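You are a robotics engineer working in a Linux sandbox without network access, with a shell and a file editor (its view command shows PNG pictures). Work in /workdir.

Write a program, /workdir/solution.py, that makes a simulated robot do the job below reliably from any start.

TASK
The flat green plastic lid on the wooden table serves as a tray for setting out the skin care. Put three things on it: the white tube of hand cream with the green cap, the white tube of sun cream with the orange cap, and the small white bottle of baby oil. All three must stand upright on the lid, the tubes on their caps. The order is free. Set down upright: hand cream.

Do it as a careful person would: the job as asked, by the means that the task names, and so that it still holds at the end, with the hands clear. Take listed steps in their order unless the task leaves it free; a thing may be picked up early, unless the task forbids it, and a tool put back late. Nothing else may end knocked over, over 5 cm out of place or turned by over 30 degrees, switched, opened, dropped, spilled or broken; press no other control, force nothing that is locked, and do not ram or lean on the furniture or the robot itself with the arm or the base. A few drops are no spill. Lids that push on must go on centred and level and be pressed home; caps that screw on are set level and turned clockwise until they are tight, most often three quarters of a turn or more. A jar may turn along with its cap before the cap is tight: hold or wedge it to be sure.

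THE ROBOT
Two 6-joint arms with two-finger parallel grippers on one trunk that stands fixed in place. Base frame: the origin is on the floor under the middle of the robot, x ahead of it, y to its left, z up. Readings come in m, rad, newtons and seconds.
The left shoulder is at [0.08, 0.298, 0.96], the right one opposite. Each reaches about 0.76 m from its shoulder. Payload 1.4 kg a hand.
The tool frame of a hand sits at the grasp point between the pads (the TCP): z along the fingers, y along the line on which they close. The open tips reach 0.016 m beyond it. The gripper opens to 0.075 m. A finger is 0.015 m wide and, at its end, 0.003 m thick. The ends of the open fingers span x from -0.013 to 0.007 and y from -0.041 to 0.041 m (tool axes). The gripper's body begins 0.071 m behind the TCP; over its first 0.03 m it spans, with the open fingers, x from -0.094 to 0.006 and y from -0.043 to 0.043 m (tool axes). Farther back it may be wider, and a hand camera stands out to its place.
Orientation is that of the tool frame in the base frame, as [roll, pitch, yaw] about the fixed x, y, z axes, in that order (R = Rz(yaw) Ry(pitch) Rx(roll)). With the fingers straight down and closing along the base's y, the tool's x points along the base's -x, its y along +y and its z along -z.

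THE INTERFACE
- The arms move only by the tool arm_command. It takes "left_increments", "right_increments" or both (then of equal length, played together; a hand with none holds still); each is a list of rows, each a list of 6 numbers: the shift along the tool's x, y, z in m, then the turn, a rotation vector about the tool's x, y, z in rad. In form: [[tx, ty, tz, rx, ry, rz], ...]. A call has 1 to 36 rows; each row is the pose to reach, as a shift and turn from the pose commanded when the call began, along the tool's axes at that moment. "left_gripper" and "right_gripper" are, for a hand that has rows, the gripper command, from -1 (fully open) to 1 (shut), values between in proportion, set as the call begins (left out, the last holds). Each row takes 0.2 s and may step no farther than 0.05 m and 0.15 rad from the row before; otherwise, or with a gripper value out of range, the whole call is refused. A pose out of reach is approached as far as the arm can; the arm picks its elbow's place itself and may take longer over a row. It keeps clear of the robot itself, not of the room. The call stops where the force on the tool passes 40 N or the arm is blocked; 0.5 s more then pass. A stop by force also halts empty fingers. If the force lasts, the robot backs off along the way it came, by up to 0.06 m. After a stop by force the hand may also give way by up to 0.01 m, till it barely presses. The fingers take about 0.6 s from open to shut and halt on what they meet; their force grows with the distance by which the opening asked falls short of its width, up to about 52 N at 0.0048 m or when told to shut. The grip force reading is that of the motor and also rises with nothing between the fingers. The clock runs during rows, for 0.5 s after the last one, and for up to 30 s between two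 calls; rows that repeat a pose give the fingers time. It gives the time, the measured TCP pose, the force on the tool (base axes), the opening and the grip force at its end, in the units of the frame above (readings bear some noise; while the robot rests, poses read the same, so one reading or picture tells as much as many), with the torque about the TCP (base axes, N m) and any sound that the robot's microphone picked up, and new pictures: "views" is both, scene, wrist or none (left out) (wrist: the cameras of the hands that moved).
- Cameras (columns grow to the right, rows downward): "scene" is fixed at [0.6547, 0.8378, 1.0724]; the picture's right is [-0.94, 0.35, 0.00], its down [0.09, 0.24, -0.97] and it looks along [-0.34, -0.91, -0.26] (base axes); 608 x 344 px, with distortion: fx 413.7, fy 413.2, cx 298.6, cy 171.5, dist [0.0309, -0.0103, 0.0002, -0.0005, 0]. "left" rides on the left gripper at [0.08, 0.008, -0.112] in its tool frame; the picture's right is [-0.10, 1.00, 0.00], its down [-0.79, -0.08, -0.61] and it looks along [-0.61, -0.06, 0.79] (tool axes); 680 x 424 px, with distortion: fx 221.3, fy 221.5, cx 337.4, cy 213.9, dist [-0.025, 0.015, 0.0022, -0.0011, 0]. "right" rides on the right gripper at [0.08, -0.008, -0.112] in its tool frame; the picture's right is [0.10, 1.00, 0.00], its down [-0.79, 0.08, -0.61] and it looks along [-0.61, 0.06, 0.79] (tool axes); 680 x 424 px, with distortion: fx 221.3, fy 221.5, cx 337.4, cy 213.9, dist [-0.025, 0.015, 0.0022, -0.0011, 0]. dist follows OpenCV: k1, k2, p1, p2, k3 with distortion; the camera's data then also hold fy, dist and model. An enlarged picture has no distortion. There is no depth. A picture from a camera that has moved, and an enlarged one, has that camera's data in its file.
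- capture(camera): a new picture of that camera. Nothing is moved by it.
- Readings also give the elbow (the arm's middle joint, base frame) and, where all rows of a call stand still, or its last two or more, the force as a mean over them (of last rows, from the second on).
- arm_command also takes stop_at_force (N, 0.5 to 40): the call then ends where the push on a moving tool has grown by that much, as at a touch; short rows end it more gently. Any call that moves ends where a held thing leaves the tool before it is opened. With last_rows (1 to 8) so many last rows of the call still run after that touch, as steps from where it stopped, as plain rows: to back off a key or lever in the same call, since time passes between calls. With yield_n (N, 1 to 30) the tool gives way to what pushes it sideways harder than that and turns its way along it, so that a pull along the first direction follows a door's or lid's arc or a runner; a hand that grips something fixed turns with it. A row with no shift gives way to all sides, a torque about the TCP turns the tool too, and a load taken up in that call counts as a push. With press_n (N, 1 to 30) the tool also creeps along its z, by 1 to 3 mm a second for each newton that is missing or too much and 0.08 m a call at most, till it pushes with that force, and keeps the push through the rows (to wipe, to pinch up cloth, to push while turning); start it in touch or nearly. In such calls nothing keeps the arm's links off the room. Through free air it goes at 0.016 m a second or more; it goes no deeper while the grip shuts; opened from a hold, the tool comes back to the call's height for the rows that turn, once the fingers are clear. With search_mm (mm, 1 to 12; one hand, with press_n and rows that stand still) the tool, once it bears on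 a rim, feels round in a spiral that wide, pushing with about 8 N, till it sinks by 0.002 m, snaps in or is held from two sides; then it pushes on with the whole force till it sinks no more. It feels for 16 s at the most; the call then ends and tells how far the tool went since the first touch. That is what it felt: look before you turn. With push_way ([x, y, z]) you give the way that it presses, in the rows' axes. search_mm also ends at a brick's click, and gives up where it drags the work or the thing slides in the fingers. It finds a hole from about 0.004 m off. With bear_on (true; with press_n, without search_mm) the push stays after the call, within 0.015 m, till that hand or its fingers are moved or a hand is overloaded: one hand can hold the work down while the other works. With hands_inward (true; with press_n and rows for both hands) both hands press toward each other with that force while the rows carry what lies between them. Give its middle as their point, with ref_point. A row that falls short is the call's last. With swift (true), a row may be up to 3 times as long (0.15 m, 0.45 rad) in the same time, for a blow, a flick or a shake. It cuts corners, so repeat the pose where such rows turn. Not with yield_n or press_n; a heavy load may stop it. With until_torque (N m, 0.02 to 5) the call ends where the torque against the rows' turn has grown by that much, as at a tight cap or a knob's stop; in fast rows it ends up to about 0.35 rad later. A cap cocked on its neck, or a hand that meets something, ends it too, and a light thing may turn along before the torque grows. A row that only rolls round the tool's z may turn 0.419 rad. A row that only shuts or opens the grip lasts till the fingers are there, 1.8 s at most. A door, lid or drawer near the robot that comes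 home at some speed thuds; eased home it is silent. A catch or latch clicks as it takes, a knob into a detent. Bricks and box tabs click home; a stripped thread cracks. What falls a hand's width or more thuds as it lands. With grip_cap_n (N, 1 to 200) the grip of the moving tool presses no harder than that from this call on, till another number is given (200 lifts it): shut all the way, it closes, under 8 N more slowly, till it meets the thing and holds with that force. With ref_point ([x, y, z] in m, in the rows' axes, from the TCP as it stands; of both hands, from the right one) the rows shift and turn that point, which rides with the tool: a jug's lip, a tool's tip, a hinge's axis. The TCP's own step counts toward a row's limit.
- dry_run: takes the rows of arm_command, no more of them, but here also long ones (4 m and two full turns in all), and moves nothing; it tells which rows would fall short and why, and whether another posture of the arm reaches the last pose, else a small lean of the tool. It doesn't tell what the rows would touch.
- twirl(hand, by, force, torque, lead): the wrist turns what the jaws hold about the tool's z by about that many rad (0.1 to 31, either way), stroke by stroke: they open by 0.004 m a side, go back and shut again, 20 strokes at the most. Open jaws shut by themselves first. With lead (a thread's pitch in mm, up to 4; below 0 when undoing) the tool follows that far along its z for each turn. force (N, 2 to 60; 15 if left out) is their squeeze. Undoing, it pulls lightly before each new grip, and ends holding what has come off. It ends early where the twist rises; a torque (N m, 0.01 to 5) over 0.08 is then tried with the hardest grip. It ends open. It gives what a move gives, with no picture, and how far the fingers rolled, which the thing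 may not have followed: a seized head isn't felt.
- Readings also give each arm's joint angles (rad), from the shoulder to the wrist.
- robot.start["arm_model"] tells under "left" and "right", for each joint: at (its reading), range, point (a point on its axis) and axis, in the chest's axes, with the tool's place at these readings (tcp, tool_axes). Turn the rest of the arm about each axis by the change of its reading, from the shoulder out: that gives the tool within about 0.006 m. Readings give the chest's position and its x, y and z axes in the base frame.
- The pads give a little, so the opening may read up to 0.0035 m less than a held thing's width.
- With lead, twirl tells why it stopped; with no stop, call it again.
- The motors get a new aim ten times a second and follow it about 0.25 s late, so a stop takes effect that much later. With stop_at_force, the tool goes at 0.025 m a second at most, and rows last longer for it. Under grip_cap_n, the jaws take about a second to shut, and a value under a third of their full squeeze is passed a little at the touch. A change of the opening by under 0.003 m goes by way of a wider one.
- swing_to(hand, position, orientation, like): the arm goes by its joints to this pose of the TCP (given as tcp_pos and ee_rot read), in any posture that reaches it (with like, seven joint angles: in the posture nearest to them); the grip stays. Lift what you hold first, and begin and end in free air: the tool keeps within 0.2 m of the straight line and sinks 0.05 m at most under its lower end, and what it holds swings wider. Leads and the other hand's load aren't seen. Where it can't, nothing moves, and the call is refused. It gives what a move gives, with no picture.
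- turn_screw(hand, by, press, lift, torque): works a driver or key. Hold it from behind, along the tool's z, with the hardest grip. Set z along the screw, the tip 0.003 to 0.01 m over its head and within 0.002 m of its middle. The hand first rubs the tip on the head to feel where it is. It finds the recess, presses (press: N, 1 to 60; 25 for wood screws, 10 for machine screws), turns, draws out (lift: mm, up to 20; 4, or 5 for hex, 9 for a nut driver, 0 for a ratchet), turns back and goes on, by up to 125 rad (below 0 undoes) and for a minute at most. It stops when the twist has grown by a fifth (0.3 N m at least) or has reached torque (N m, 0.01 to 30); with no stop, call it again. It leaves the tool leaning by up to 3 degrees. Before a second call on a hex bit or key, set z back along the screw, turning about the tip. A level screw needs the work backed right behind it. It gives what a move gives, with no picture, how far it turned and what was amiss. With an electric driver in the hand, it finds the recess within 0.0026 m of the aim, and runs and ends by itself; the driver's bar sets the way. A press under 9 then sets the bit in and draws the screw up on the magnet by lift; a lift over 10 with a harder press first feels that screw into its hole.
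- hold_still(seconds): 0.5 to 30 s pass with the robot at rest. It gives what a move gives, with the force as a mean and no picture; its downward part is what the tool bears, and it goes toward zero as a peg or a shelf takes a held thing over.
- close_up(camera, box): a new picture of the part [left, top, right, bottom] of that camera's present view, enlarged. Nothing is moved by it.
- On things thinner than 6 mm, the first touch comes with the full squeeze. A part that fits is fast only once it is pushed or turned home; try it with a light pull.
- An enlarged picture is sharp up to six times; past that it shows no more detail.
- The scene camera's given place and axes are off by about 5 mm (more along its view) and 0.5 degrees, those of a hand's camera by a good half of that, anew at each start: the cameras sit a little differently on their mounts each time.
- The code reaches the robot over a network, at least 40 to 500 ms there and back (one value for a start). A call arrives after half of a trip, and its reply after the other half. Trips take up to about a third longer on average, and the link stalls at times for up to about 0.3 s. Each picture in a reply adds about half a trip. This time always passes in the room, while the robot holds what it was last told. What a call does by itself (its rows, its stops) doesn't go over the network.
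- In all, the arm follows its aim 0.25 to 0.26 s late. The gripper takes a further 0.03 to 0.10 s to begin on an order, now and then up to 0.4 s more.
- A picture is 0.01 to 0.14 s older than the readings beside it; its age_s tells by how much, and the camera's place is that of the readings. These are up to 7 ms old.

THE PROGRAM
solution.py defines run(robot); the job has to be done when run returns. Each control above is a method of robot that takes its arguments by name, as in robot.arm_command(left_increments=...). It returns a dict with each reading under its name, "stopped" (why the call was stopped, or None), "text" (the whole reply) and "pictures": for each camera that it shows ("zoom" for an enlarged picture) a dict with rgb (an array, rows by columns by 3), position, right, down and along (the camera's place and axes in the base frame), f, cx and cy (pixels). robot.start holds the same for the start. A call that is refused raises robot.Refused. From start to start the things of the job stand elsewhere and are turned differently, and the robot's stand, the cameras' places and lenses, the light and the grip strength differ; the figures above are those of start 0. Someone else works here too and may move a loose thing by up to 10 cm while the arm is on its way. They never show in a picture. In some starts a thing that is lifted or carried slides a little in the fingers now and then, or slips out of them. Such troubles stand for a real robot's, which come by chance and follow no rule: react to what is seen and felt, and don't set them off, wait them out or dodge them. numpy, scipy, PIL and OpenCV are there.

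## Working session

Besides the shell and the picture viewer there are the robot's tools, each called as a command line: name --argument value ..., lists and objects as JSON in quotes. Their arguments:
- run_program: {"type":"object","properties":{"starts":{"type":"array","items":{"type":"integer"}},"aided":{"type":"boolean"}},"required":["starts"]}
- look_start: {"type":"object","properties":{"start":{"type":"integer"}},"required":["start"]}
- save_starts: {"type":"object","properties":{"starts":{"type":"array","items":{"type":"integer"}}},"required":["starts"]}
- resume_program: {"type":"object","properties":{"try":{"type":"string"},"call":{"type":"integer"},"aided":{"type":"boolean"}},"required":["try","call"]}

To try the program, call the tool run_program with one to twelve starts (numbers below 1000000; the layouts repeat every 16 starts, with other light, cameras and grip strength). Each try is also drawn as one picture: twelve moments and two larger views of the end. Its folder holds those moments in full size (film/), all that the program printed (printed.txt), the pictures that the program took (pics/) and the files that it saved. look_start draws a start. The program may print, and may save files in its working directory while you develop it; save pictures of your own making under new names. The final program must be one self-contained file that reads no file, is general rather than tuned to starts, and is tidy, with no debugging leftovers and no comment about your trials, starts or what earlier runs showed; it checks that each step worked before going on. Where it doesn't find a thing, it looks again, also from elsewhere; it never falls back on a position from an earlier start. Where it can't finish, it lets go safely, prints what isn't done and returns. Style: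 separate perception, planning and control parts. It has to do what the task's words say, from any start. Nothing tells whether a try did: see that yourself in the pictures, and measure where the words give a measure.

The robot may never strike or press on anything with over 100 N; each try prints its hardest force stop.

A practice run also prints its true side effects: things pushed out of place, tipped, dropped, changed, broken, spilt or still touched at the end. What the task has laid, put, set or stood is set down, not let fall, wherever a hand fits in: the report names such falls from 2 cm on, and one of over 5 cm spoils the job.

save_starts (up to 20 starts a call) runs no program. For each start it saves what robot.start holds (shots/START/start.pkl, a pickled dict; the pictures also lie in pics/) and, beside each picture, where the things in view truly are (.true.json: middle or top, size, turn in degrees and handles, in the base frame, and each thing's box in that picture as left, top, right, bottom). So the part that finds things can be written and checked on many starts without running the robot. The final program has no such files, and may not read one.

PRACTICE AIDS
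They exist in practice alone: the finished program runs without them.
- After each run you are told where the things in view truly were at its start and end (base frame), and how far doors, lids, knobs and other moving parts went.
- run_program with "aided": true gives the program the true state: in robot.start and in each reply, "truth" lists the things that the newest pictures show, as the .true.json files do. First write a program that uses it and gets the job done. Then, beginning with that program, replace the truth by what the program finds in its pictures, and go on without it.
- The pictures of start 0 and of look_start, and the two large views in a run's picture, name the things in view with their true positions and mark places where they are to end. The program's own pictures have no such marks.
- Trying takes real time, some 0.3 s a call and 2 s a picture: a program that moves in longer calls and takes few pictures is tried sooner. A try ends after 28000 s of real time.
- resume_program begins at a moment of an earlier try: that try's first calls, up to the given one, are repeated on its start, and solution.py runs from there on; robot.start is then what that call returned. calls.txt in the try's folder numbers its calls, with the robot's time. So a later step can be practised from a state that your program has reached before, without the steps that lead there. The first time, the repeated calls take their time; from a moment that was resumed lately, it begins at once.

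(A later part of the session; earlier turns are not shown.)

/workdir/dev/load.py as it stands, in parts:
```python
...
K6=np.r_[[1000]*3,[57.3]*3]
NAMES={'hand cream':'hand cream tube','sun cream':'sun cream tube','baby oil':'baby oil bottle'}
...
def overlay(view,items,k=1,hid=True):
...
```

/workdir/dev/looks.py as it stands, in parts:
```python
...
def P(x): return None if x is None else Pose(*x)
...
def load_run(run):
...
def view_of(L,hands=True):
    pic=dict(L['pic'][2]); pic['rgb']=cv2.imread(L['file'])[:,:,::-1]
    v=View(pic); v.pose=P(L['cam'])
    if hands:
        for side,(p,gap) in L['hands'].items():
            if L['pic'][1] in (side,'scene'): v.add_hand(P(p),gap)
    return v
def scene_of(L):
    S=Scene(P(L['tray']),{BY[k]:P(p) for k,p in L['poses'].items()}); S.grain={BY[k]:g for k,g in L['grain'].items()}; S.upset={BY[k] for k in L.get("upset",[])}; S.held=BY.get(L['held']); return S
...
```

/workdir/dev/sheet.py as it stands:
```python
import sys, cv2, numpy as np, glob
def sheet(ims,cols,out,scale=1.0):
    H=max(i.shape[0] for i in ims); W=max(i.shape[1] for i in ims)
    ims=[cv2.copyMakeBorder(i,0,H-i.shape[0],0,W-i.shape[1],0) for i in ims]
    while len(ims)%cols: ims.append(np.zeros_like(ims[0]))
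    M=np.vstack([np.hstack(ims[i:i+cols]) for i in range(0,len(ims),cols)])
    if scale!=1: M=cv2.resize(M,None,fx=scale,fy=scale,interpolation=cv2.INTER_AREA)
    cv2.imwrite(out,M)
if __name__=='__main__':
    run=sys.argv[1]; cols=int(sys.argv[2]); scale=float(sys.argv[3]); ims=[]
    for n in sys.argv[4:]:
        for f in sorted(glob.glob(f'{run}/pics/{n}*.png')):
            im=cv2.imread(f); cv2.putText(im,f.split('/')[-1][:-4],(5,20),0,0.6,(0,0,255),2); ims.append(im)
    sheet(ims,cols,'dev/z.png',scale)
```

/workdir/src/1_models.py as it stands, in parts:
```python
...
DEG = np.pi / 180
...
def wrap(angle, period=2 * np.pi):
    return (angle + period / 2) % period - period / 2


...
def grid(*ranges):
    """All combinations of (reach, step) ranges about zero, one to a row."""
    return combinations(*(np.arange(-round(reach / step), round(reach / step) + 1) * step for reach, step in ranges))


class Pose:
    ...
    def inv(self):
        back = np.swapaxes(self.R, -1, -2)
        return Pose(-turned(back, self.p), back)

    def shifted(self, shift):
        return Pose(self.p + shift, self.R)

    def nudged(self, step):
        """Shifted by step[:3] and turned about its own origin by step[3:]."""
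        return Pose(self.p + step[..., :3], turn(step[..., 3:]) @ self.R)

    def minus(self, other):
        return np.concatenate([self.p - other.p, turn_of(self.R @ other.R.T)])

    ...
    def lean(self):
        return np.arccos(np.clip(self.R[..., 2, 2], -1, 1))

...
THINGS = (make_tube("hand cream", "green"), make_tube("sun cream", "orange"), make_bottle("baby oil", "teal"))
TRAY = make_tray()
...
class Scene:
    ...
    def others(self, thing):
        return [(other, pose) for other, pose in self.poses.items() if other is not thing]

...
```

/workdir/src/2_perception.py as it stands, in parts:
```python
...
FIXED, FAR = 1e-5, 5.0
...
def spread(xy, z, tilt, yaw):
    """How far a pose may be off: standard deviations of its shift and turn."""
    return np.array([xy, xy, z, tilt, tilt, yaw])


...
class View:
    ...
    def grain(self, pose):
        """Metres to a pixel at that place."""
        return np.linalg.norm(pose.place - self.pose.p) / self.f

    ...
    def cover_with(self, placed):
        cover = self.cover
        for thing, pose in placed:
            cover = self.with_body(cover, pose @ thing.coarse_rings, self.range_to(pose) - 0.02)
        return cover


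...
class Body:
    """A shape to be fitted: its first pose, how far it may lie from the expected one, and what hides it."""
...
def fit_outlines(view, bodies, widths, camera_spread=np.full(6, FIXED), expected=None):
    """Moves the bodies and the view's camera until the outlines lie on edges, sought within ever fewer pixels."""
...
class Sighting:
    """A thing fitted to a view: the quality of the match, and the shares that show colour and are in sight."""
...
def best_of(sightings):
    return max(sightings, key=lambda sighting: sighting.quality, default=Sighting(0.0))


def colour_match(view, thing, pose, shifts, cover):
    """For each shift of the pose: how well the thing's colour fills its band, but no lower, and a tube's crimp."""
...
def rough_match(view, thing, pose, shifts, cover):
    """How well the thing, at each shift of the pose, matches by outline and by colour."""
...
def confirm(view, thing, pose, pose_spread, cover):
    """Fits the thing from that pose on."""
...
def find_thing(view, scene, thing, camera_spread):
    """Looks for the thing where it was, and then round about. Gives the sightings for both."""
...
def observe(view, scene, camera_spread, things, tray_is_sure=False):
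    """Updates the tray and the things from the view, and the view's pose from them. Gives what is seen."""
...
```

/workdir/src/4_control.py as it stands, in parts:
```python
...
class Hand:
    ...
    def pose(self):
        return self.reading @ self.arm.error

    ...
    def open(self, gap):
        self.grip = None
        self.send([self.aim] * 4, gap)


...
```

View /workdir/dev/z.png

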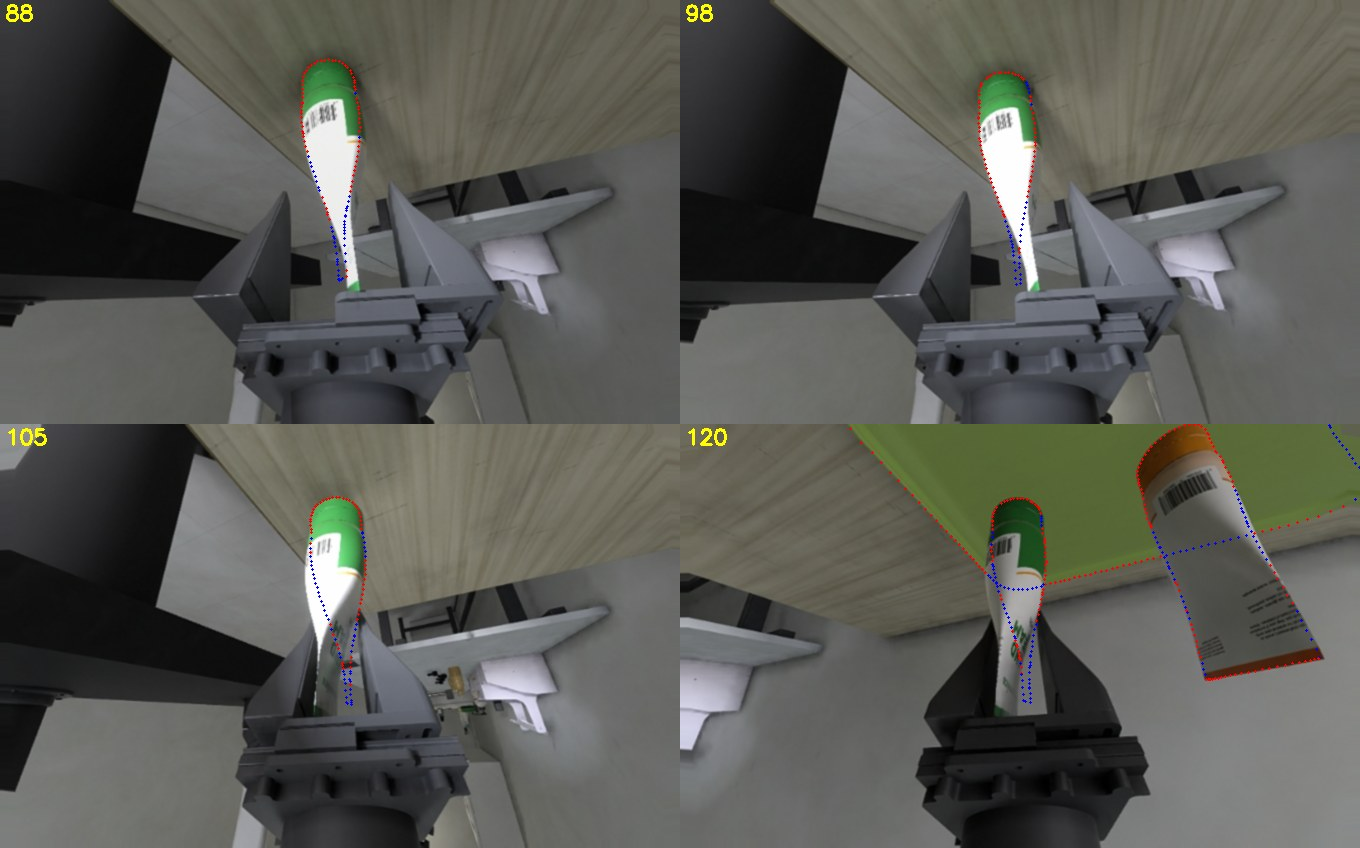

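```bash
cd /workdir; cat > dev/takes.py <<'E'
import glob,re,sys
for f in sorted(glob.glob('runs/0[12]*/log.txt')):
    if int(f[5:8])<int(sys.argv[1]): continue
    L=open(f).read().split('\n')
    for i,l in enumerate(L):
        if '== take' in l:
            j=max(k for k in range(i) if 'reach_for' in L[k])
            gos=[x for x in L[j:i] if '  go ' in x]; looks=[x for x in L[j:i] if ' look ' in x]
            if 'LIES' in ''.join(looks[-1:]): continue
            b=list(map(float,re.search(r'bias\[(.*?)\]',gos[-1]).group(1).split()))
            name=L[j].split('reach_for ')[1][:4]
            held=next((x for x in L[i:i+10] if '|| held' in x),'')
            tr=''.join(re.search(r'tray=(\d)',x).group(1) for x in looks)
            q=re.search(name+r' ?([\d.]+)/',looks[-1].replace('sun  ','sun '))
            m=re.search(r'held q([\d.]+) z(-?\d+) lean([\d.]+) hold\[(.*?)\].*TRUE z(-?\d+) tilt(\d+)',held)
            print(f[5:-8].ljust(12),name,re.search(r'az\S+ t\d+',gos[-1]).group(0).ljust(11),'tray',tr.ljust(5),'gos',len(gos),'bias',b,'q',q and q.group(1),m and f'| held q{m[1]} dz{int(m[5])-int(m[2])} hold[{m[4]}] lean{m[3]}/{m[6]}')
E
python3 dev/takes.py 16 > /tmp/takes.txt; wc -l /tmp/takes.txt; grep -E "tray [01]*0" /tmp/takes.txt; echo; awk '{for(i=1;i<=NF;i++) if($i=="gos" && $(i+1)>=8) print}' /tmp/takes.txt | grep -vE "tray [01]*0"
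```

```text
176 /tmp/takes.txt
016_start38  hand az-98 t35   tray 0000  gos 4 bias [1.0, 0.0, 0.0] q 0.99 | held q0.81 dz-1 hold[-2 0 90] lean0.5/1
016_start43  hand az-58 t40   tray 110   gos 4 bias [1.0, -0.0, 0.0] q 0.89 | held q0.79 dz9 hold[11 -4 138] lean0.3/2
017_start54  hand az-88 t30   tray 0000  gos 8 bias [-11.0, 5.0, -10.0] q 0.70 | held q0.68 dz-9 hold[-3 3 90] lean1.2/3
018_start48  sun  az-101 t35  tray 0000  gos 4 bias [1.0, 0.0, 1.0] q 0.92 | held q0.76 dz-1 hold[2 -3 93] lean0.3/1
018_start54  hand az-103 t35  tray 0000  gos 6 bias [-1.0, -2.0, -3.0] q 0.92 | held q0.95 dz0 hold[3 -0 93] lean1.0/1
018_start57  sun  az-108 t40  tray 0000  gos 6 bias [1.0, -1.0, 3.0] q 0.89 | held q0.80 dz-7 hold[3 -2 120] lean1.8/3
018_start59  hand az-48 t45   tray 1101  gos 4 bias [1.0, 0.0, 2.0] q 0.88 | held q0.84 dz-6 hold[-3 2 84] lean1.1/1
019_start54  hand az-77 t35   tray 000   gos 4 bias [-1.0, -0.0, 0.0] q 0.98 | held q0.91 dz-1 hold[-4 1 97] lean1.3/1
019_start59  hand az-58 t45   tray 110   gos 3 bias [4.0, -0.0, -1.0] q 0.98 | held q0.94 dz-2 hold[6 3 126] lean5.5/0
019_start59  hand az-50 t55   tray 1000  gos 5 bias [1.0, -0.0, -1.0] q 0.95 | held q0.98 dz-2 hold[4 4 94] lean0.7/0
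021_start59  hand az-58 t45   tray 110   gos 4 bias [2.0, -0.0, 2.0] q 0.93 | held q0.96 dz-1 hold[7 4 87] lean2.1/1
021_start70  hand az-108 t35  tray 00000 gos 11 bias [-15.0, 9.0, -20.0] q 0.88 | held q0.64 dz1 hold[8 3 97] lean0.7/7
022_start75  hand az-58 t40   tray 110   gos 5 bias [3.0, -1.0, 2.0] q 0.91 | held q0.80 dz0 hold[8 -0 96] lean0.6/1

017_start53  hand az-20 t40   tray 1111  gos 8 bias [1.0, -0.0, 2.0] q 0.90 | held q0.96 dz0 hold[3 0 92] lean0.3/1
019_start59  baby az-78 t40   tray 1111  gos 9 bias [9.0, -15.0, 20.0] q 0.74 | held q0.78 dz1 hold[-1 5 78] lean0.9/1
019_start59  sun  az-7 t40    tray 1111  gos 8 bias [7.0, -14.0, 20.0] q 0.80 | held q0.91 dz-6 hold[3 0 83] lean1.0/1
```

```bash
cd /workdir; cat dev/load.py dev/looks.py dev/bench.py; sed -n '/reach_for hand/,/== carry/p' runs/017_start54/log.txt | cut -c1-200 | head -50
```

```text
import glob, pickle, json, sys, time
for _f in sorted(glob.glob('/workdir/src/*.py')): exec(compile(open(_f).read(),_f,'exec'))
sys.path.insert(0,'/workdir/dev')
from sheet import sheet
np.set_printoptions(precision=1,suppress=True,linewidth=200)
K6=np.r_[[1000]*3,[57.3]*3]
NAMES={'hand cream':'hand cream tube','sun cream':'sun cream tube','baby oil':'baby oil bottle'}
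def true_scene(things):
    d={t['name']:t for t in things}; S=Scene()
    if 'green box lid' in d: t=d['green box lid']; S.tray=standing(t['centre'],(t['yaw']+90)*DEG)
    for th in THINGS:
        t=d.get(NAMES[th.name])
        if t: S.poses[th]=standing(t['centre'],t['yaw']*DEG,t['foot_top_z'][0])
    return S
def shot(s):
    d=pickle.load(open(f'/workdir/shots/{s}/start.pkl','rb')); th=[]
    for c in ['scene','left','right']: th+=json.load(open(f'/workdir/shots/{s}/pics/000_{c}.true.json'))['things']
    return d,true_scene(th)
def rd(r,h): return Pose(r[h+'_tcp_pos'],Rotation.from_euler('xyz',r[h+'_ee_rot']).as_matrix())
def overlay(view,items,k=1,hid=True):
    im=cv2.resize(np.clip(view.rgb[:,:,::-1],0,255).astype(np.uint8),None,fx=k,fy=k,interpolation=cv2.INTER_CUBIC)
    if hid:
        cs,_=cv2.findContours(cv2.resize((view.cover<FAR).astype(np.uint8),None,fx=k,fy=k,interpolation=cv2.INTER_NEAREST),cv2.RETR_LIST,cv2.CHAIN_APPROX_NONE); cv2.drawContours(im,cs,-1,(255,255,0),1)
    for shape,pose in items:
        if pose is None: continue
        P,uv,n=outline(view,shape,pose)
        if len(P)<2: continue
        off,q=find_edges(view,uv,n,1.5,shape is TRAY)
        for a,c,d in zip(uv,off,q):
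            if np.abs(a).max()<3000: cv2.circle(im,tuple(int(round((v+0.5)*k-0.5)) for v in a),1,(0,0,255) if abs(c)<1.5 and d>0.3 else (255,0,0),-1)
    return im
exec(open('/workdir/dev/load.py').read())
import os
def P(x): return None if x is None else Pose(*x)
BY={t.name:t for t in THINGS}
def load_run(run):
    D=pickle.load(open(f'{run}/looks.pkl','rb')); files=sorted(glob.glob(f'{run}/pics/*.png'))
    cams={}
    for f in files:
        j=json.load(open(f[:-4]+'.json')); cams.setdefault(f.split('_')[-1][:-4],[]).append((f,j))
    used=set(); out=[]
    for L in D['looks']:
        n,cam,meta=L['pic']
        if n==0 and cam!='scene': continue
        c=[(f,j) for f,j in cams[cam] if f not in used and (n==0)==('/000_' in f)]
        pos=lambda j:j.get('position') or j.get('pos') or j['camera']['position']
        c=[x for x in c if np.linalg.norm(np.subtract(pos(x[1]),meta['position']))<2e-4] or c
        L['file']=c[0][0]; used.add(L['file']); L['n']=n; L['run']=run; out.append(L)
    return out
def view_of(L,hands=True):
    pic=dict(L['pic'][2]); pic['rgb']=cv2.imread(L['file'])[:,:,::-1]
    v=View(pic); v.pose=P(L['cam'])
    if hands:
        for side,(p,gap) in L['hands'].items():
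            if L['pic'][1] in (side,'scene'): v.add_hand(P(p),gap)
    return v
def scene_of(L):
    S=Scene(P(L['tray']),{BY[k]:P(p) for k,p in L['poses'].items()}); S.grain={BY[k]:g for k,g in L['grain'].items()}; S.upset={BY[k] for k in L.get("upset",[])}; S.held=BY.get(L['held']); return S
def truth_of(L):
    """true poses in the program's frame"""
    T=true_scene(L['truth'].values()); tr=P(L['tray'])
    if tr is None: return T
    T.tray=standing(T.tray.p,heading(tr.R[:,0])+wrap(heading(T.tray.R[:,0])-heading(tr.R[:,0]),np.pi))
    al=tr@T.tray.inv()
    return Scene(tr,{t:al@p for t,p in T.poses.items() if t.name!=L['held'] and L['truth'][NAMES[t.name]]['tilt']<2})
# bench.py 'runs/009*' [mode]: replay observe() on logged looks; priors: truth perturbed (mode p), unknown (mode u), as logged (mode l)
exec(open('/workdir/dev/looks.py').read())
from multiprocessing import Pool
cv2.setNumThreads(1)
mode=sys.argv[2]
def held_cover(v,L):
    if L['held'] and L['hold']:
        hand=P(L['hands'][L['pic'][1]][0]); th=BY[L['held']]
        v.cover=v.with_body(v.cover,hand@P(L['hold']).inv()@th.coarse_rings,0)
def true_cam(L,T):
    v=view_of(L); held_cover(v,L); e=v.pose
    aim_at_tray(v,T.tray,v.cover_with(T.poses.items()),L['spread'][3])
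    B=[Body(TRAY,T.tray,np.full(6,FIXED),v.cover_with(T.poses.items()))]+[Body(t.shape,p,np.full(6,FIXED),v.cover_with(T.others(t))) for t,p in T.poses.items()]
    fit_outlines(v,B,(8,6,4,3,2,1.5),L['spread']*1.5,e)
    return v.pose,{t:b.seen for t,b in zip(T.poses,B[1:])}
def one(L):
    if L['tray'] is None: return []
    T=truth_of(L); cam,seen=true_cam(L,T); rng=np.random.default_rng(L['n'])
    v=view_of(L); held_cover(v,L); S=scene_of(L); S.grain={}
    if mode=='p':
        for t,p in T.poses.items(): S.poses[t]=standing(p.p+np.r_[rng.normal(0,.005,2),0],heading(p.R[:,0])+rng.normal(0,.25)*t.is_tube,p.p[2])
    if mode=='u': S.poses={}
    if mode=='m':
        t=min(T.poses,key=lambda t:v.grain(T.poses[t])); S.poses.update(T.poses); a=rng.uniform(0,6.3); S.poses[t]=T.poses[t].shifted(level_way(a)*rng.uniform(.03,.1)); S.poses[t]=S.at_rest(S.poses[t])
    Q={}; old=find_thing
    def ft(view,scene,thing,*a):
        Q[thing]=old(view,scene,thing,*a); return Q[thing]
    globals()['find_thing']=ft
    t0=time.time(); got=observe(v,S,L['spread'],[t for t in THINGS if t.name!=L['held']]); dt=time.time()-t0
    globals()['find_thing']=old
    out=[]
    for t,p in T.poses.items():
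        r=dict(run=L['run'][5:],n=L['n'],name=t.name,range=np.linalg.norm(p.p-cam.p),seen=seen[t],got=t in got,kept=t in S.poses,dt=dt,q=(Q[t][0].quality,Q[t][1].quality,Q[t][1].colour))
        if t in got:
            d=(v.pose.inv()@S.poses[t]@[0,0,.085])-(cam.inv()@p@[0,0,.085]); r['err']=np.linalg.norm(d)*1000; r['lat']=d[0]*1000
            r['yaw']=wrap(heading(S.poses[t].R[:,0])-heading(p.R[:,0]),np.pi)/DEG*t.is_tube
        out.append(r)
    return out
if __name__=='__main__':
    Ls=[L for g in sys.argv[1].split(',') for run in sorted(glob.glob(g)) for L in load_run(run)]
    if mode=='u': Ls=[L for L in Ls if L['n']<8]
    if mode=='m': Ls=[L for L in Ls if L['n']>8 and not L['held']][::2]
    with Pool(2) as p: R=[r for rs in p.map(one,Ls,4) for r in rs]
    print('looks',len(Ls),'time',np.mean([r['dt'] for r in R]).round(2),max(r['dt'] for r in R))
    for name in ('cream','oil'):
        for lo,hi in ((0,.24),(.24,.36),(.36,2)):
            X=[r for r in R if name in r['name'] and lo<=r['range']<hi and r['seen']>0.7]; G=[r for r in X if r['got']]
            if G: print(name,lo,hi,'n',len(X),'got',len(G),'err50/90/max',np.percentile([r['err'] for r in G],[50,90,100]),'yaw',np.percentile([abs(r['yaw']) for r in G],[50,90,100]),'q10/50',np.percentile([max(r['q'][:2])*100 for r in X],[0,10,50]))
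    bad=[r for r in R if (r['got'] and (r['err']>(4.5 if r['range']<.24 else 12) or abs(r['yaw'])>(10 if r['range']<.24 else 30))) or (not r['got'] and r['seen']>0.85) or (not r['kept'] and mode=='p')]
    for r in bad[:25]: print(' ',r['run'],r['n'],r['name'],f"r{r['range']:.2f} seen{r['seen']:.2f} got{int(r['got'])}{int(r['kept'])} err{r.get('err',0):.0f} yaw{r.get('yaw',0):.0f} q",np.round(np.array(r['q'])*100))
    print('bad',len(bad))
 38   68.5 == reach_for hand cream left out(0.05, 0.05) gap0.068
 40   74.0   go l [408 52 950] az-108 t35 miss[2.2 1.5 3.1 -0.0 -0.3 0.3] bias[1 -0 1] gap68.3
 41   74.0 look left tray=0 d[-0 1 4 -1 -0 -0] | hand 0.41/1.0/0.85 e[-39 7]9
 41   74.0 SETBACK the hand cream or its neighbours aren't as they were
 41   74.0 == reach_for hand cream left out(0.05, 0.05) gap0.068
 43   78.5   go l [355 43 951] az-98 t30 miss[0.2 0.6 -0.8 -0.0 -0.4 0.2] bias[0 -0 1] gap68.3
 44   78.5 look left tray=0 d[-3 -1 1 -0 2 -0] | hand 0.85/1.0 e[-38 8]9
 45   81.9   go l [354 28 895] az-98 t30 miss[0.0 1.5 0.2 0.3 -0.1 0.1] bias[0 -1 1] gap68.3
 46   81.9 look left tray=0 d[-2 -2 -2 -0 0 -0] | hand 0.87/1.0 e[-37 9]19
 47   86.1   go l [347 -20 845] az-88 t30 miss[3.0 -0.9 4.4 -0.2 -0.7 -0.2] bias[-1 -1 -1] gap68.3
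 48   87.4   go l [347 -20 845] az-88 t30 miss[4.8 -3.0 4.5 -0.7 -1.2 -0.1] bias[-4 1 -4] gap68.3
 49   88.5   go l [347 -20 845] az-88 t30 miss[4.0 -1.7 3.6 -0.3 -1.3 0.1] bias[-6 2 -6] gap68.3
 50   88.5 look left tray=0 d[-5 -2 -2 -0 0 -1] | hand 0.75/0.9 e[-35 12]19
 51   91.6   go l [351 -18 845] az-88 t30 miss[1.6 -0.9 2.7 0.1 -0.3 -0.1] bias[-7 2 -7] gap68.3
 52   92.8   go l [351 -18 845] az-88 t30 miss[5.3 -3.7 2.3 -0.9 -1.5 -0.1] bias[-10 4 -9] gap68.3
 53   93.9   go l [351 -18 845] az-88 t30 miss[3.3 -1.0 1.9 -0.4 -1.1 0.0] bias[-11 5 -10] gap68.3
 54   93.9 look left tray=0 d[-2 1 1 -0 -1 -0] | hand 0.70/1.0 e[-37 9]19
 54   93.9 == take
 55   99.8   shut -> 0.0256
 57  103.3   go l [353 -20 886] az-88 t30 miss[-12.0 6.9 -11.6 1.8 3.3 -0.0] bias[-5 1 -3] gap25.1
 58  104.7   go l [353 -20 886] az-88 t30 miss[-5.2 2.1 -4.5 0.6 1.4 -0.2] bias[-2 -0 -1] gap25.1
 59  105.8   go l [353 -20 886] az-88 t30 miss[-2.6 0.5 -2.0 0.1 0.8 0.0] bias[-1 -0 1] gap25.1
 59  105.8 == carry
```

```bash
cd /workdir; cat > dev/nt.py <<'E'
# nt.py : replay the looks without the tray, in sequence from their logged priors
exec(open('/workdir/dev/looks.py').read())
import re
cv2.setNumThreads(1)
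runs=sys.argv[1].split(','); ims=[]
for run in [r for g in runs for r in sorted(glob.glob('/workdir/runs/'+g))]:
    ns={int(l.split()[0]) for l in open(run+'/log.txt') if re.search(r'look (left|right).*tray=0',l) and '|| held' not in l}
    if not ns: continue
    for L in load_run(run):
        if L['n'] not in ns or L['pic'][1]=='scene' or L['held']: continue
        v=view_of(L); S=scene_of(L); p0=v.pose; t0=time.time()
        got=observe(v,S,L['spread'],list(THINGS),False); dt=time.time()-t0
        near=[t for t in got if t is not TRAY]
        if not near: print(run[14:],L['n'],'none'); continue
        th=min(near,key=lambda t:v.grain(S.poses[t])); b=Body(th.shape,S.poses[th],np.full(6,FIXED),v.cover_with(S.others(th))); fit_outlines(v,[b],(1.5,))
        H=v.pose@p0.inv()@P(L['hands'][L['pic'][1]][0]); hold=S.poses[th].inv()@H; T=L['truth'][NAMES[th.name]]
        print(run[14:],L['n'],th.name[:4],f'sup{b.support:.2f}','d',v.pose.minus(p0)*K6,'doubt',round(L['spread'][0]/.012,2),'hold',hold.p*1000,f"yaw{wrap(S.poses[th].yaw/DEG-T['yaw'],180):.0f} {dt:.1f}s")
        ims.append(overlay(v,[(th.shape,S.poses[th])],1,False)[:340,200:480])
sheet(ims,7,'/workdir/dev/z.png',0.8)
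E
export OMP_NUM_THREADS=1 OPENBLAS_NUM_THREADS=1; timeout 400 python3 dev/nt.py '016_start38,017_start54,018_start54,018_start48,018_start57,019_start54,019_start59,021_start70'
```

```text
016_start38 66 hand sup0.66 d [ 9.6  1.2 -0.2 -0.4 -3.6  1.5] doubt 0.75 hold [ 75.6 -22.9 198.4] yaw9 0.4s
016_start38 69 hand sup0.65 d [-3.4 -1.7 -0.3 -0.4  0.7 -0.5] doubt 0.61 hold [ 66.8   3.8 199.1] yaw19 0.4s
016_start38 71 hand sup0.57 d [-5.6 -4.7 -6.1 -0.2 -1.9 -0.7] doubt 0.52 hold [ 43.4  13.9 136.7] yaw9 0.4s
016_start38 73 hand sup0.73 d [-3.4 -2.4 -0.6 -0.2 -1.2 -0.3] doubt 0.45 hold [ 2.1  3.5 93.8] yaw54 0.4s
016_start38 75 hand sup0.79 d [-0.8 -1.4 -2.6  0.1 -0.3 -0.1] doubt 0.32 hold [-1.2  1.6 90.5] yaw-6 0.4s
017_start54 41 hand sup0.67 d [12.6 -0.5 -4.8  0.3 -3.2  1.9] doubt 0.75 hold [ 79.3 -13.8 193.3] yaw-1 1.2s
017_start54 44 hand sup0.66 d [-2.6 -0.9  0.6 -0.3  1.5 -0.4] doubt 0.63 hold [ 67.9   2.7 199.9] yaw19 0.6s
017_start54 46 hand sup0.67 d [-2.  -2.2 -2.2 -0.2  0.4 -0.2] doubt 0.53 hold [ 51.3   6.1 141.5] yaw14 0.6s
017_start54 50 hand sup0.52 d [-4.6 -2.1 -1.6 -0.2  0.2 -0.5] doubt 0.48 hold [-2.   5.5 95.5] yaw14 0.6s
017_start54 54 hand sup0.49 d [-1.6  0.6  1.3 -0.  -0.8 -0.2] doubt 0.37 hold [ 4.8  0.5 95.8] yaw24 0.7s
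018_start54 94 none
018_start54 104 hand sup0.71 d [ 8.3  7.   4.8  0.1 -4.   1.1] doubt 0.75 hold [ 84.   -4.4 199.7] yaw4 10.1s
018_start54 106 hand sup0.70 d [-3.8 -3.4 -3.  -0.5 -0.4 -0.5] doubt 0.63 hold [ 49.6   3.7 139.3] yaw14 0.7s
018_start54 109 hand sup0.72 d [-3.7 -1.5  2.  -0.6 -1.3 -0.4] doubt 0.54 hold [ 3.5  5.1 94.1] yaw39 0.5s
018_start54 111 hand sup0.74 d [-0.6 -0.9 -1.8  0.1  0.3 -0. ] doubt 0.39 hold [ 2.1  0.8 92.5] yaw9 0.5s
018_start48 74 none
018_start48 88 sun  sup0.60 d [ 1.8  0.4 -2.2 -1.2  2.4  0.3] doubt 0.75 hold [100.6 -28.8 199.1] yaw-62 10.8s
018_start48 96 sun  sup0.94 d [ 3.1  0.7 -1.9 -1.   4.4  0.4] doubt 0.75 hold [ 23.4  64.6 201.6] yaw8 11.5s
018_start48 100 sun  sup0.73 d [-2.2  6.4  7.6  0.6 -0.5 -0.6] doubt 0.63 hold [ 75.3  32.1 205.8] yaw3 1.1s
018_start48 102 sun  sup0.77 d [ 0.8  1.6 -0.6  0.4 -0.5  0.1] doubt 0.54 hold [ 55.9  14.4 139.9] yaw8 1.2s
018_start48 104 sun  sup0.60 d [ 6.   6.8  5.4 -0.  -0.1  0.5] doubt 0.49 hold [19.4 -4.3 98.4] yaw8 30.9s
018_start48 106 sun  sup0.68 d [0.9 0.4 0.1 0.1 0.6 0.1] doubt 0.37 hold [ 4.8 -2.2 93.9] yaw38 30.7s
018_start57 78 sun  sup0.64 d [ 5.8 -4.9  3.7 -0.9  0.9  1.2] doubt 0.75 hold [ 62.3 -17.9 211. ] yaw11 10.8s
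018_start57 80 sun  sup0.80 d [-6.  -1.7 -5.1 -0.5 -2.  -0.8] doubt 0.64 hold [ 46.   20.6 129. ] yaw-4 0.8s
018_start57 84 sun  sup0.71 d [ 0.8  3.5  3.5  0.3  0.6 -0.1] doubt 0.55 hold [ 9.8 -0.5 94.8] yaw21 0.9s
018_start57 86 sun  sup0.77 d [ 0.1  0.  -0.1  0.1  0.1  0. ] doubt 0.4 hold [ 5.6 -1.7 92.3] yaw21 0.9s
018_start57 96 sun  sup0.69 d [ 0.8 -1.   0.2 -0.2  0.1  0.2] doubt 0.37 hold [ 57.4  -2.7 178.8] yaw1 12.8s
019_start54 94 none
019_start54 106 hand sup0.55 d [ 9.6  1.1  2.  -0.1 -1.9  1.8] doubt 0.75 hold [ 69.6 -14.9 200.5] yaw24 15.3s
019_start54 109 hand sup0.70 d [-5.5 -6.4 -6.  -0.5 -1.6 -1. ] doubt 0.63 hold [ 38.8  30.2 135.5] yaw9 1.3s
019_start54 112 hand sup0.74 d [-0.8 -1.7  3.7  0.4  0.4 -0.1] doubt 0.54 hold [-1.5  0.6 96.9] yaw-62 0.9s
019_start59 158 hand sup0.78 d [-0.   0.4 -2.   0.6 -0.4  0. ] doubt 0.36 hold [ 7.2 -1.3 90.2] yaw21 0.9s
019_start59 212 hand sup0.69 d [ 0.2 -0.8 -0.3 -0.1  0.1 -0.1] doubt 0.37 hold [ 53.4  -2.5 142.8] yaw7 0.7s
019_start59 216 hand sup0.78 d [-2.3  3.   3.2  0.4 -0.7  0. ] doubt 0.37 hold [14.3 -0.4 94.7] yaw2 0.9s
019_start59 219 hand sup0.77 d [-0.2  0.2  0.6  0.2 -0.3 -0. ] doubt 0.27 hold [ 5.4  1.3 94.7] yaw2 0.8s
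021_start70 80 hand sup0.78 d [ 2.   7.3  6.5  0.4 -2.2 -0.1] doubt 0.75 hold [ 77.5 -21.  204.8] yaw19 0.7s
021_start70 83 hand sup0.74 d [-4.  -3.8 -3.4 -0.5 -0.4 -0.4] doubt 0.63 hold [ 47.2   3.4 140.4] yaw9 0.8s
021_start70 88 hand sup0.66 d [-2.1 -3.9  0.  -0.1 -0.  -0.1] doubt 0.54 hold [-1.9 -0.4 97.9] yaw19 0.9s
021_start70 93 hand sup0.71 d [-0.2 -0.8  0.6  0.2  0.4  0. ] doubt 0.39 hold [ 1.4 -1.1 98.1] yaw-11 1.0s
021_start70 98 hand sup0.64 d [ 0.   0.1 -1.6  0.1 -0.4 -0. ] doubt 0.29 hold [ 2.9 -4.7 95.1] yaw23 0.8s
```

View /workdir/dev/z.png

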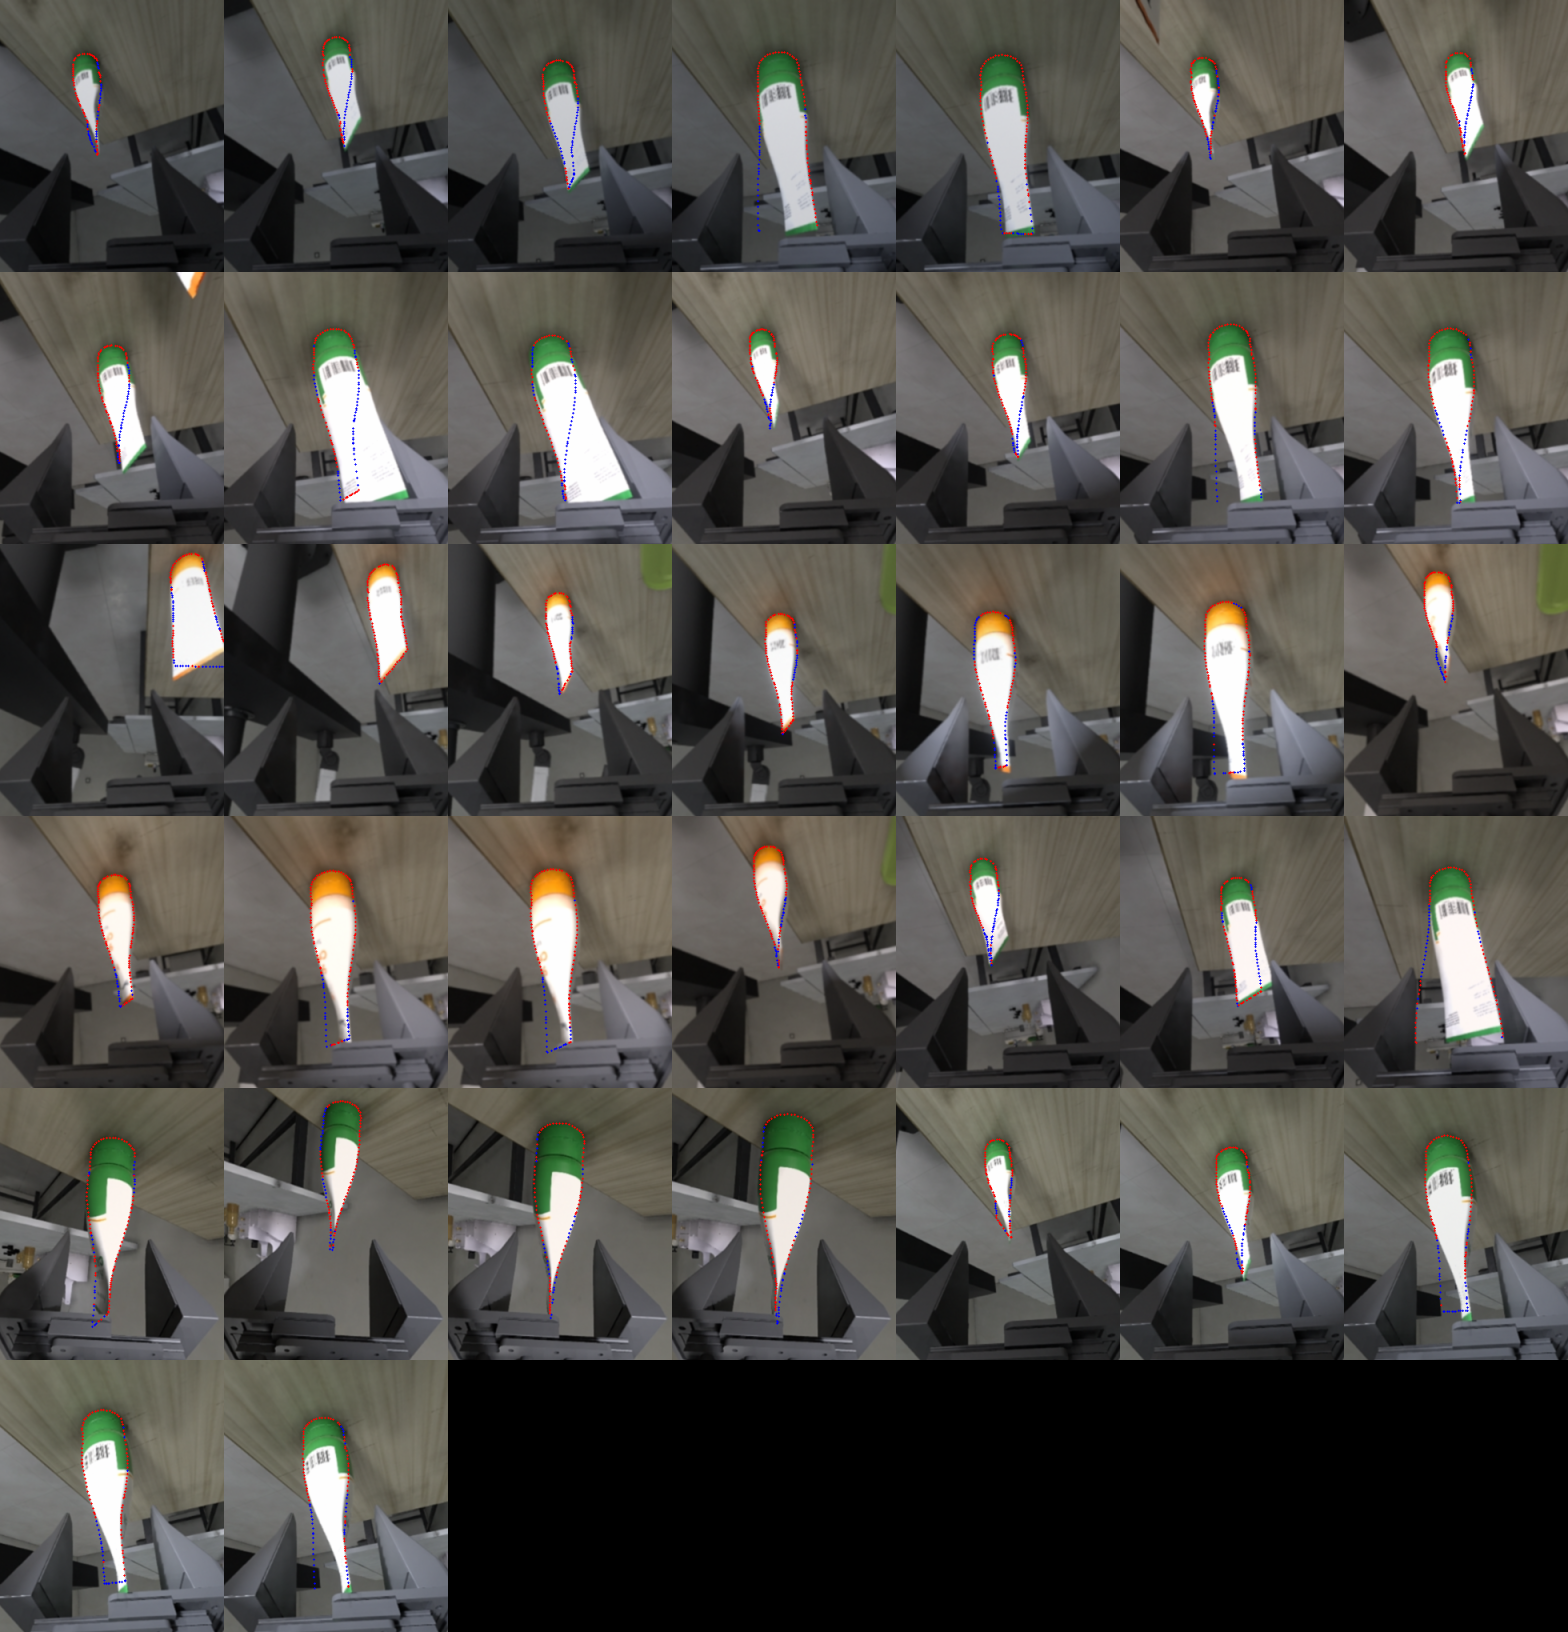

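```bash
cd /workdir; cat > dev/nt2.py <<'E'
# nt2.py : no-tray looks; compare fits of the near thing
exec(open('/workdir/dev/looks.py').read())
import re
from multiprocessing import Pool
cv2.setNumThreads(1)
def conf(view,thing,pose,slack,cover,widths):
    body=Body(thing.shape,pose,slack,cover); fit_outlines(view,[body],widths)
    colour=colour_match(view,thing,body.pose,np.zeros((1,3)),cover)[0]
    return Sighting((body.support+0.25*colour-0.3*(1-body.seen))*(body.seen>0.45),body.pose,colour,body.seen)
def one(L):
    v=view_of(L); S=scene_of(L); S.upset=set()
    if not S.poses: return
    th=min(S.poses,key=lambda t:v.grain(S.poses[t])); cs=L['spread']
    if v.grain(S.poses[th])>0.0015: return
    there,_=find_thing(v,S,th,cs)
    if there.quality<0.5: return
    cover=v.cover_with(S.others(th)); slack=spread(0.006,cs[2],cs[3],12*DEG); H=P(L['hands'][L['pic'][1]][0])
    A=conf(v,th,there.pose,slack,cover,(8,6,4,3,2,1.5,1.5))
    t0=time.time()
    tries=[there.pose.nudged(np.r_[0,0,0,l]) for l in grid((3*DEG,1.5*DEG),(3*DEG,1.5*DEG),(0,1))]
    sh=grid((0.002,0.001),(0.002,0.001),(0,1))@v.pose.R.T
    sc=[rough_match(v,th,p,sh,cover) for p in tries]; k=np.argmax([s.max() for s in sc])
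    B=confirm(v,th,tries[k].shifted(sh[sc[k].argmax()]),slack,cover); dt=time.time()-t0
    rng=np.random.default_rng(0); big=spread(0.01,0.01,3*DEG,12*DEG)
    C=best_of(conf(v,th,there.pose.nudged(rng.normal(size=6)*spread(.001,.002,2*DEG,8*DEG)),big,cover,(8,6,4,3,2,1.5,1.5)) for _ in range(40))
    D=conf(v,th,there.pose,big,cover,(8,6,4,3,2,1.5,1.5))
    f=lambda s:f' | {s.quality:.2f} {(s.pose.inv()@H).p*1000} l{s.pose.lean/DEG:.1f}'
    return L['run'][14:]+f" {L['n']} d{cs[0]/.012:.2f}"+f(there)+f(A)+f(B)+f(D)+f(C)+f' {dt:.2f}', overlay(v,[(th.shape,C.pose)],1,False)[:340,200:480]
Ls=[]
for run in [r for g in sys.argv[1].split(',') for r in sorted(glob.glob('/workdir/runs/'+g))]:
    ns={int(l.split()[0]) for l in open(run+'/log.txt') if re.search(r'look (left|right).*tray=0',l) and '|| held' not in l}
    if ns: Ls+=[L for L in load_run(run) if L['n'] in ns and L['pic'][1]!='scene' and not L['held']]
np.set_printoptions(formatter={'float':lambda x:f'{x:3.0f}'})
with Pool(2) as p: R=[r for r in p.map(one,Ls,1) if r]
for r in R: print(r[0])
sheet([r[1] for r in R],9,'/workdir/dev/z.png',0.6)
E
export OMP_NUM_THREADS=1 OPENBLAS_NUM_THREADS=1; timeout 500 python3 dev/nt2.py '016_start38,017_start54,018_start54,018_start48,018_start57,019_start54,019_start59,021_start70,021_start59'
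```

```text
016_start38 69 d0.61 | 0.91 [ 64   6 198] l0.9 | 0.90 [ 64   8 199] l0.8 | 0.85 [ 55   2 202] l3.2 | 0.89 [ 65   6 199] l1.0 | 1.07 [ 65  32 182] l5.3 0.12
016_start38 71 d0.52 | 0.94 [ 32  30 135] l2.1 | 1.15 [ 33  27 135] l4.8 | 1.02 [ 31  28 134] l3.4 | 1.20 [ 28  24 133] l5.7 | 1.23 [ 26  23 133] l6.1 0.10
016_start38 73 d0.45 | 0.99 [  1   4  93] l1.3 | 0.99 [  1   5  92] l2.1 | 0.98 [  1   5  92] l1.9 | 1.02 [  1   6  93] l2.5 | 1.01 [  0   6  93] l2.5 0.13
016_start38 75 d0.32 | 0.99 [ -2   1  89] l0.3 | 1.02 [ -2   3  90] l1.3 | 1.00 [ -2   1  89] l0.4 | 1.01 [ -4   2  88] l1.7 | 1.06 [ -6   2  89] l3.0 0.11
018_start54 109 d0.54 | 0.97 [ -2   5  93] l1.2 | 1.01 [ -3   8  95] l3.2 | 1.01 [ -2   7  94] l2.1 | 1.02 [ -4   7  94] l3.7 | 1.03 [ -4   7  94] l3.8 0.10
018_start54 111 d0.39 | 0.92 [  2   1  92] l0.4 | 0.93 [  2   1  92] l0.4 | 0.85 [  1   0  91] l0.8 | 0.93 [  2   1  92] l0.7 | 1.00 [ -0   2  94] l2.6 0.13
018_start48 104 d0.49 | 0.88 [ 21  -3  99] l0.3 | 0.86 [ 21  -3  98] l0.5 | 0.87 [ 26  -1  98] l3.6 | 0.86 [ 27  -1 103] l1.1 | 0.96 [ 31   1 105] l3.0 0.11
018_start48 106 d0.37 | 0.92 [  5   1  94] l0.7 | 0.89 [  5   1  94] l0.4 | 0.93 [  3   0  94] l1.7 | 0.88 [  5   1  94] l0.5 | 0.95 [  8   1  94] l2.6 0.09
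018_start57 84 d0.55 | 0.91 [  9   4  95] l0.6 | 0.89 [  9   4  95] l0.7 | 0.88 [ 10   5  95] l1.1 | 0.91 [  8   4  95] l1.1 | 0.94 [  4   4  95] l3.9 0.10
018_start57 86 d0.40 | 0.89 [  6   1  92] l0.1 | 0.89 [  6   1  92] l0.1 | 0.89 [  6   1  92] l0.1 | 0.85 [  7   2  93] l0.3 | 0.90 [  6   1  92] l0.2 0.11
019_start54 106 d0.75 | 0.68 [ 69   3 188] l2.0 | 0.99 [ 64   9 191] l3.8 | 1.04 [ 55  11 192] l5.0 | 1.09 [ 66  15 191] l4.7 | 1.24 [ 47  20 196] l7.5 0.11
019_start54 109 d0.63 | 0.96 [ 38  30 135] l1.6 | 1.20 [ 28  41 138] l4.4 | 1.01 [ 31  34 137] l3.3 | 1.20 [ 26  39 138] l4.8 | 1.21 [ 26  40 138] l4.7 0.09
019_start54 112 d0.54 | 0.98 [ -1   1  97] l1.4 | 1.01 [ -3   1  97] l2.5 | 0.98 [ -2   0  97] l2.4 | 1.01 [ -3   1  97] l2.7 | 1.20 [ -5   3  97] l3.7 0.10
019_start59 158 d0.36 | 0.98 [  8   1  91] l0.8 | 0.91 [  7   1  90] l1.5 | 0.96 [  7   1  90] l0.8 | 0.94 [ 10   2  92] l2.4 | 0.99 [  5   1  91] l2.5 0.11
019_start59 212 d0.37 | 0.86 [ 54   3 143] l0.2 | 0.85 [ 54  -3 143] l0.1 | 0.86 [ 53   3 143] l0.3 | 0.87 [ 52   3 143] l0.4 | 0.94 [ 59   5 149] l1.0 0.10
019_start59 216 d0.37 | 0.95 [ 14  -1  95] l0.8 | 0.94 [ 15  -1  96] l1.0 | 0.95 [ 16  -1  96] l1.1 | 0.95 [ 16  -1  96] l1.1 | 1.00 [ 13  -1  96] l2.2 0.12
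019_start59 219 d0.27 | 0.95 [  6   1  95] l0.2 | 0.95 [  6   1  95] l0.5 | 0.96 [  6   1  95] l0.4 | 0.93 [  7   1  95] l0.7 | 0.97 [  0   1  96] l4.9 0.14
021_start70 88 d0.54 | 0.93 [ -2  -1  98] l0.3 | 0.92 [ -2  -1  98] l0.5 | 0.91 [ -7  -2  97] l3.5 | 0.92 [ -4  -1  98] l1.2 | 0.93 [ -5  -2  97] l1.8 0.12
021_start70 93 d0.39 | 0.93 [  1  -1  98] l0.5 | 0.92 [  0  -1  98] l0.7 | 0.90 [  0  -1  98] l0.7 | 0.91 [ -1  -2  97] l1.5 | 0.92 [ -3  -2  97] l2.4 0.11
021_start70 98 d0.29 | 0.88 [  4  -4  95] l0.3 | 0.82 [  4  -3  94] l0.5 | 0.89 [  3  -2  94] l1.8 | 0.88 [  4  -2  94] l1.8 | 0.91 [  1  -2  94] l3.0 0.10
021_start59 118 d0.36 | 0.93 [  7   1  90] l0.4 | 0.91 [  7   1  89] l0.8 | 0.90 [ 10   1  89] l2.2 | 0.88 [  7   1  90] l1.7 | 0.96 [  6  -0  91] l2.3 0.16
```

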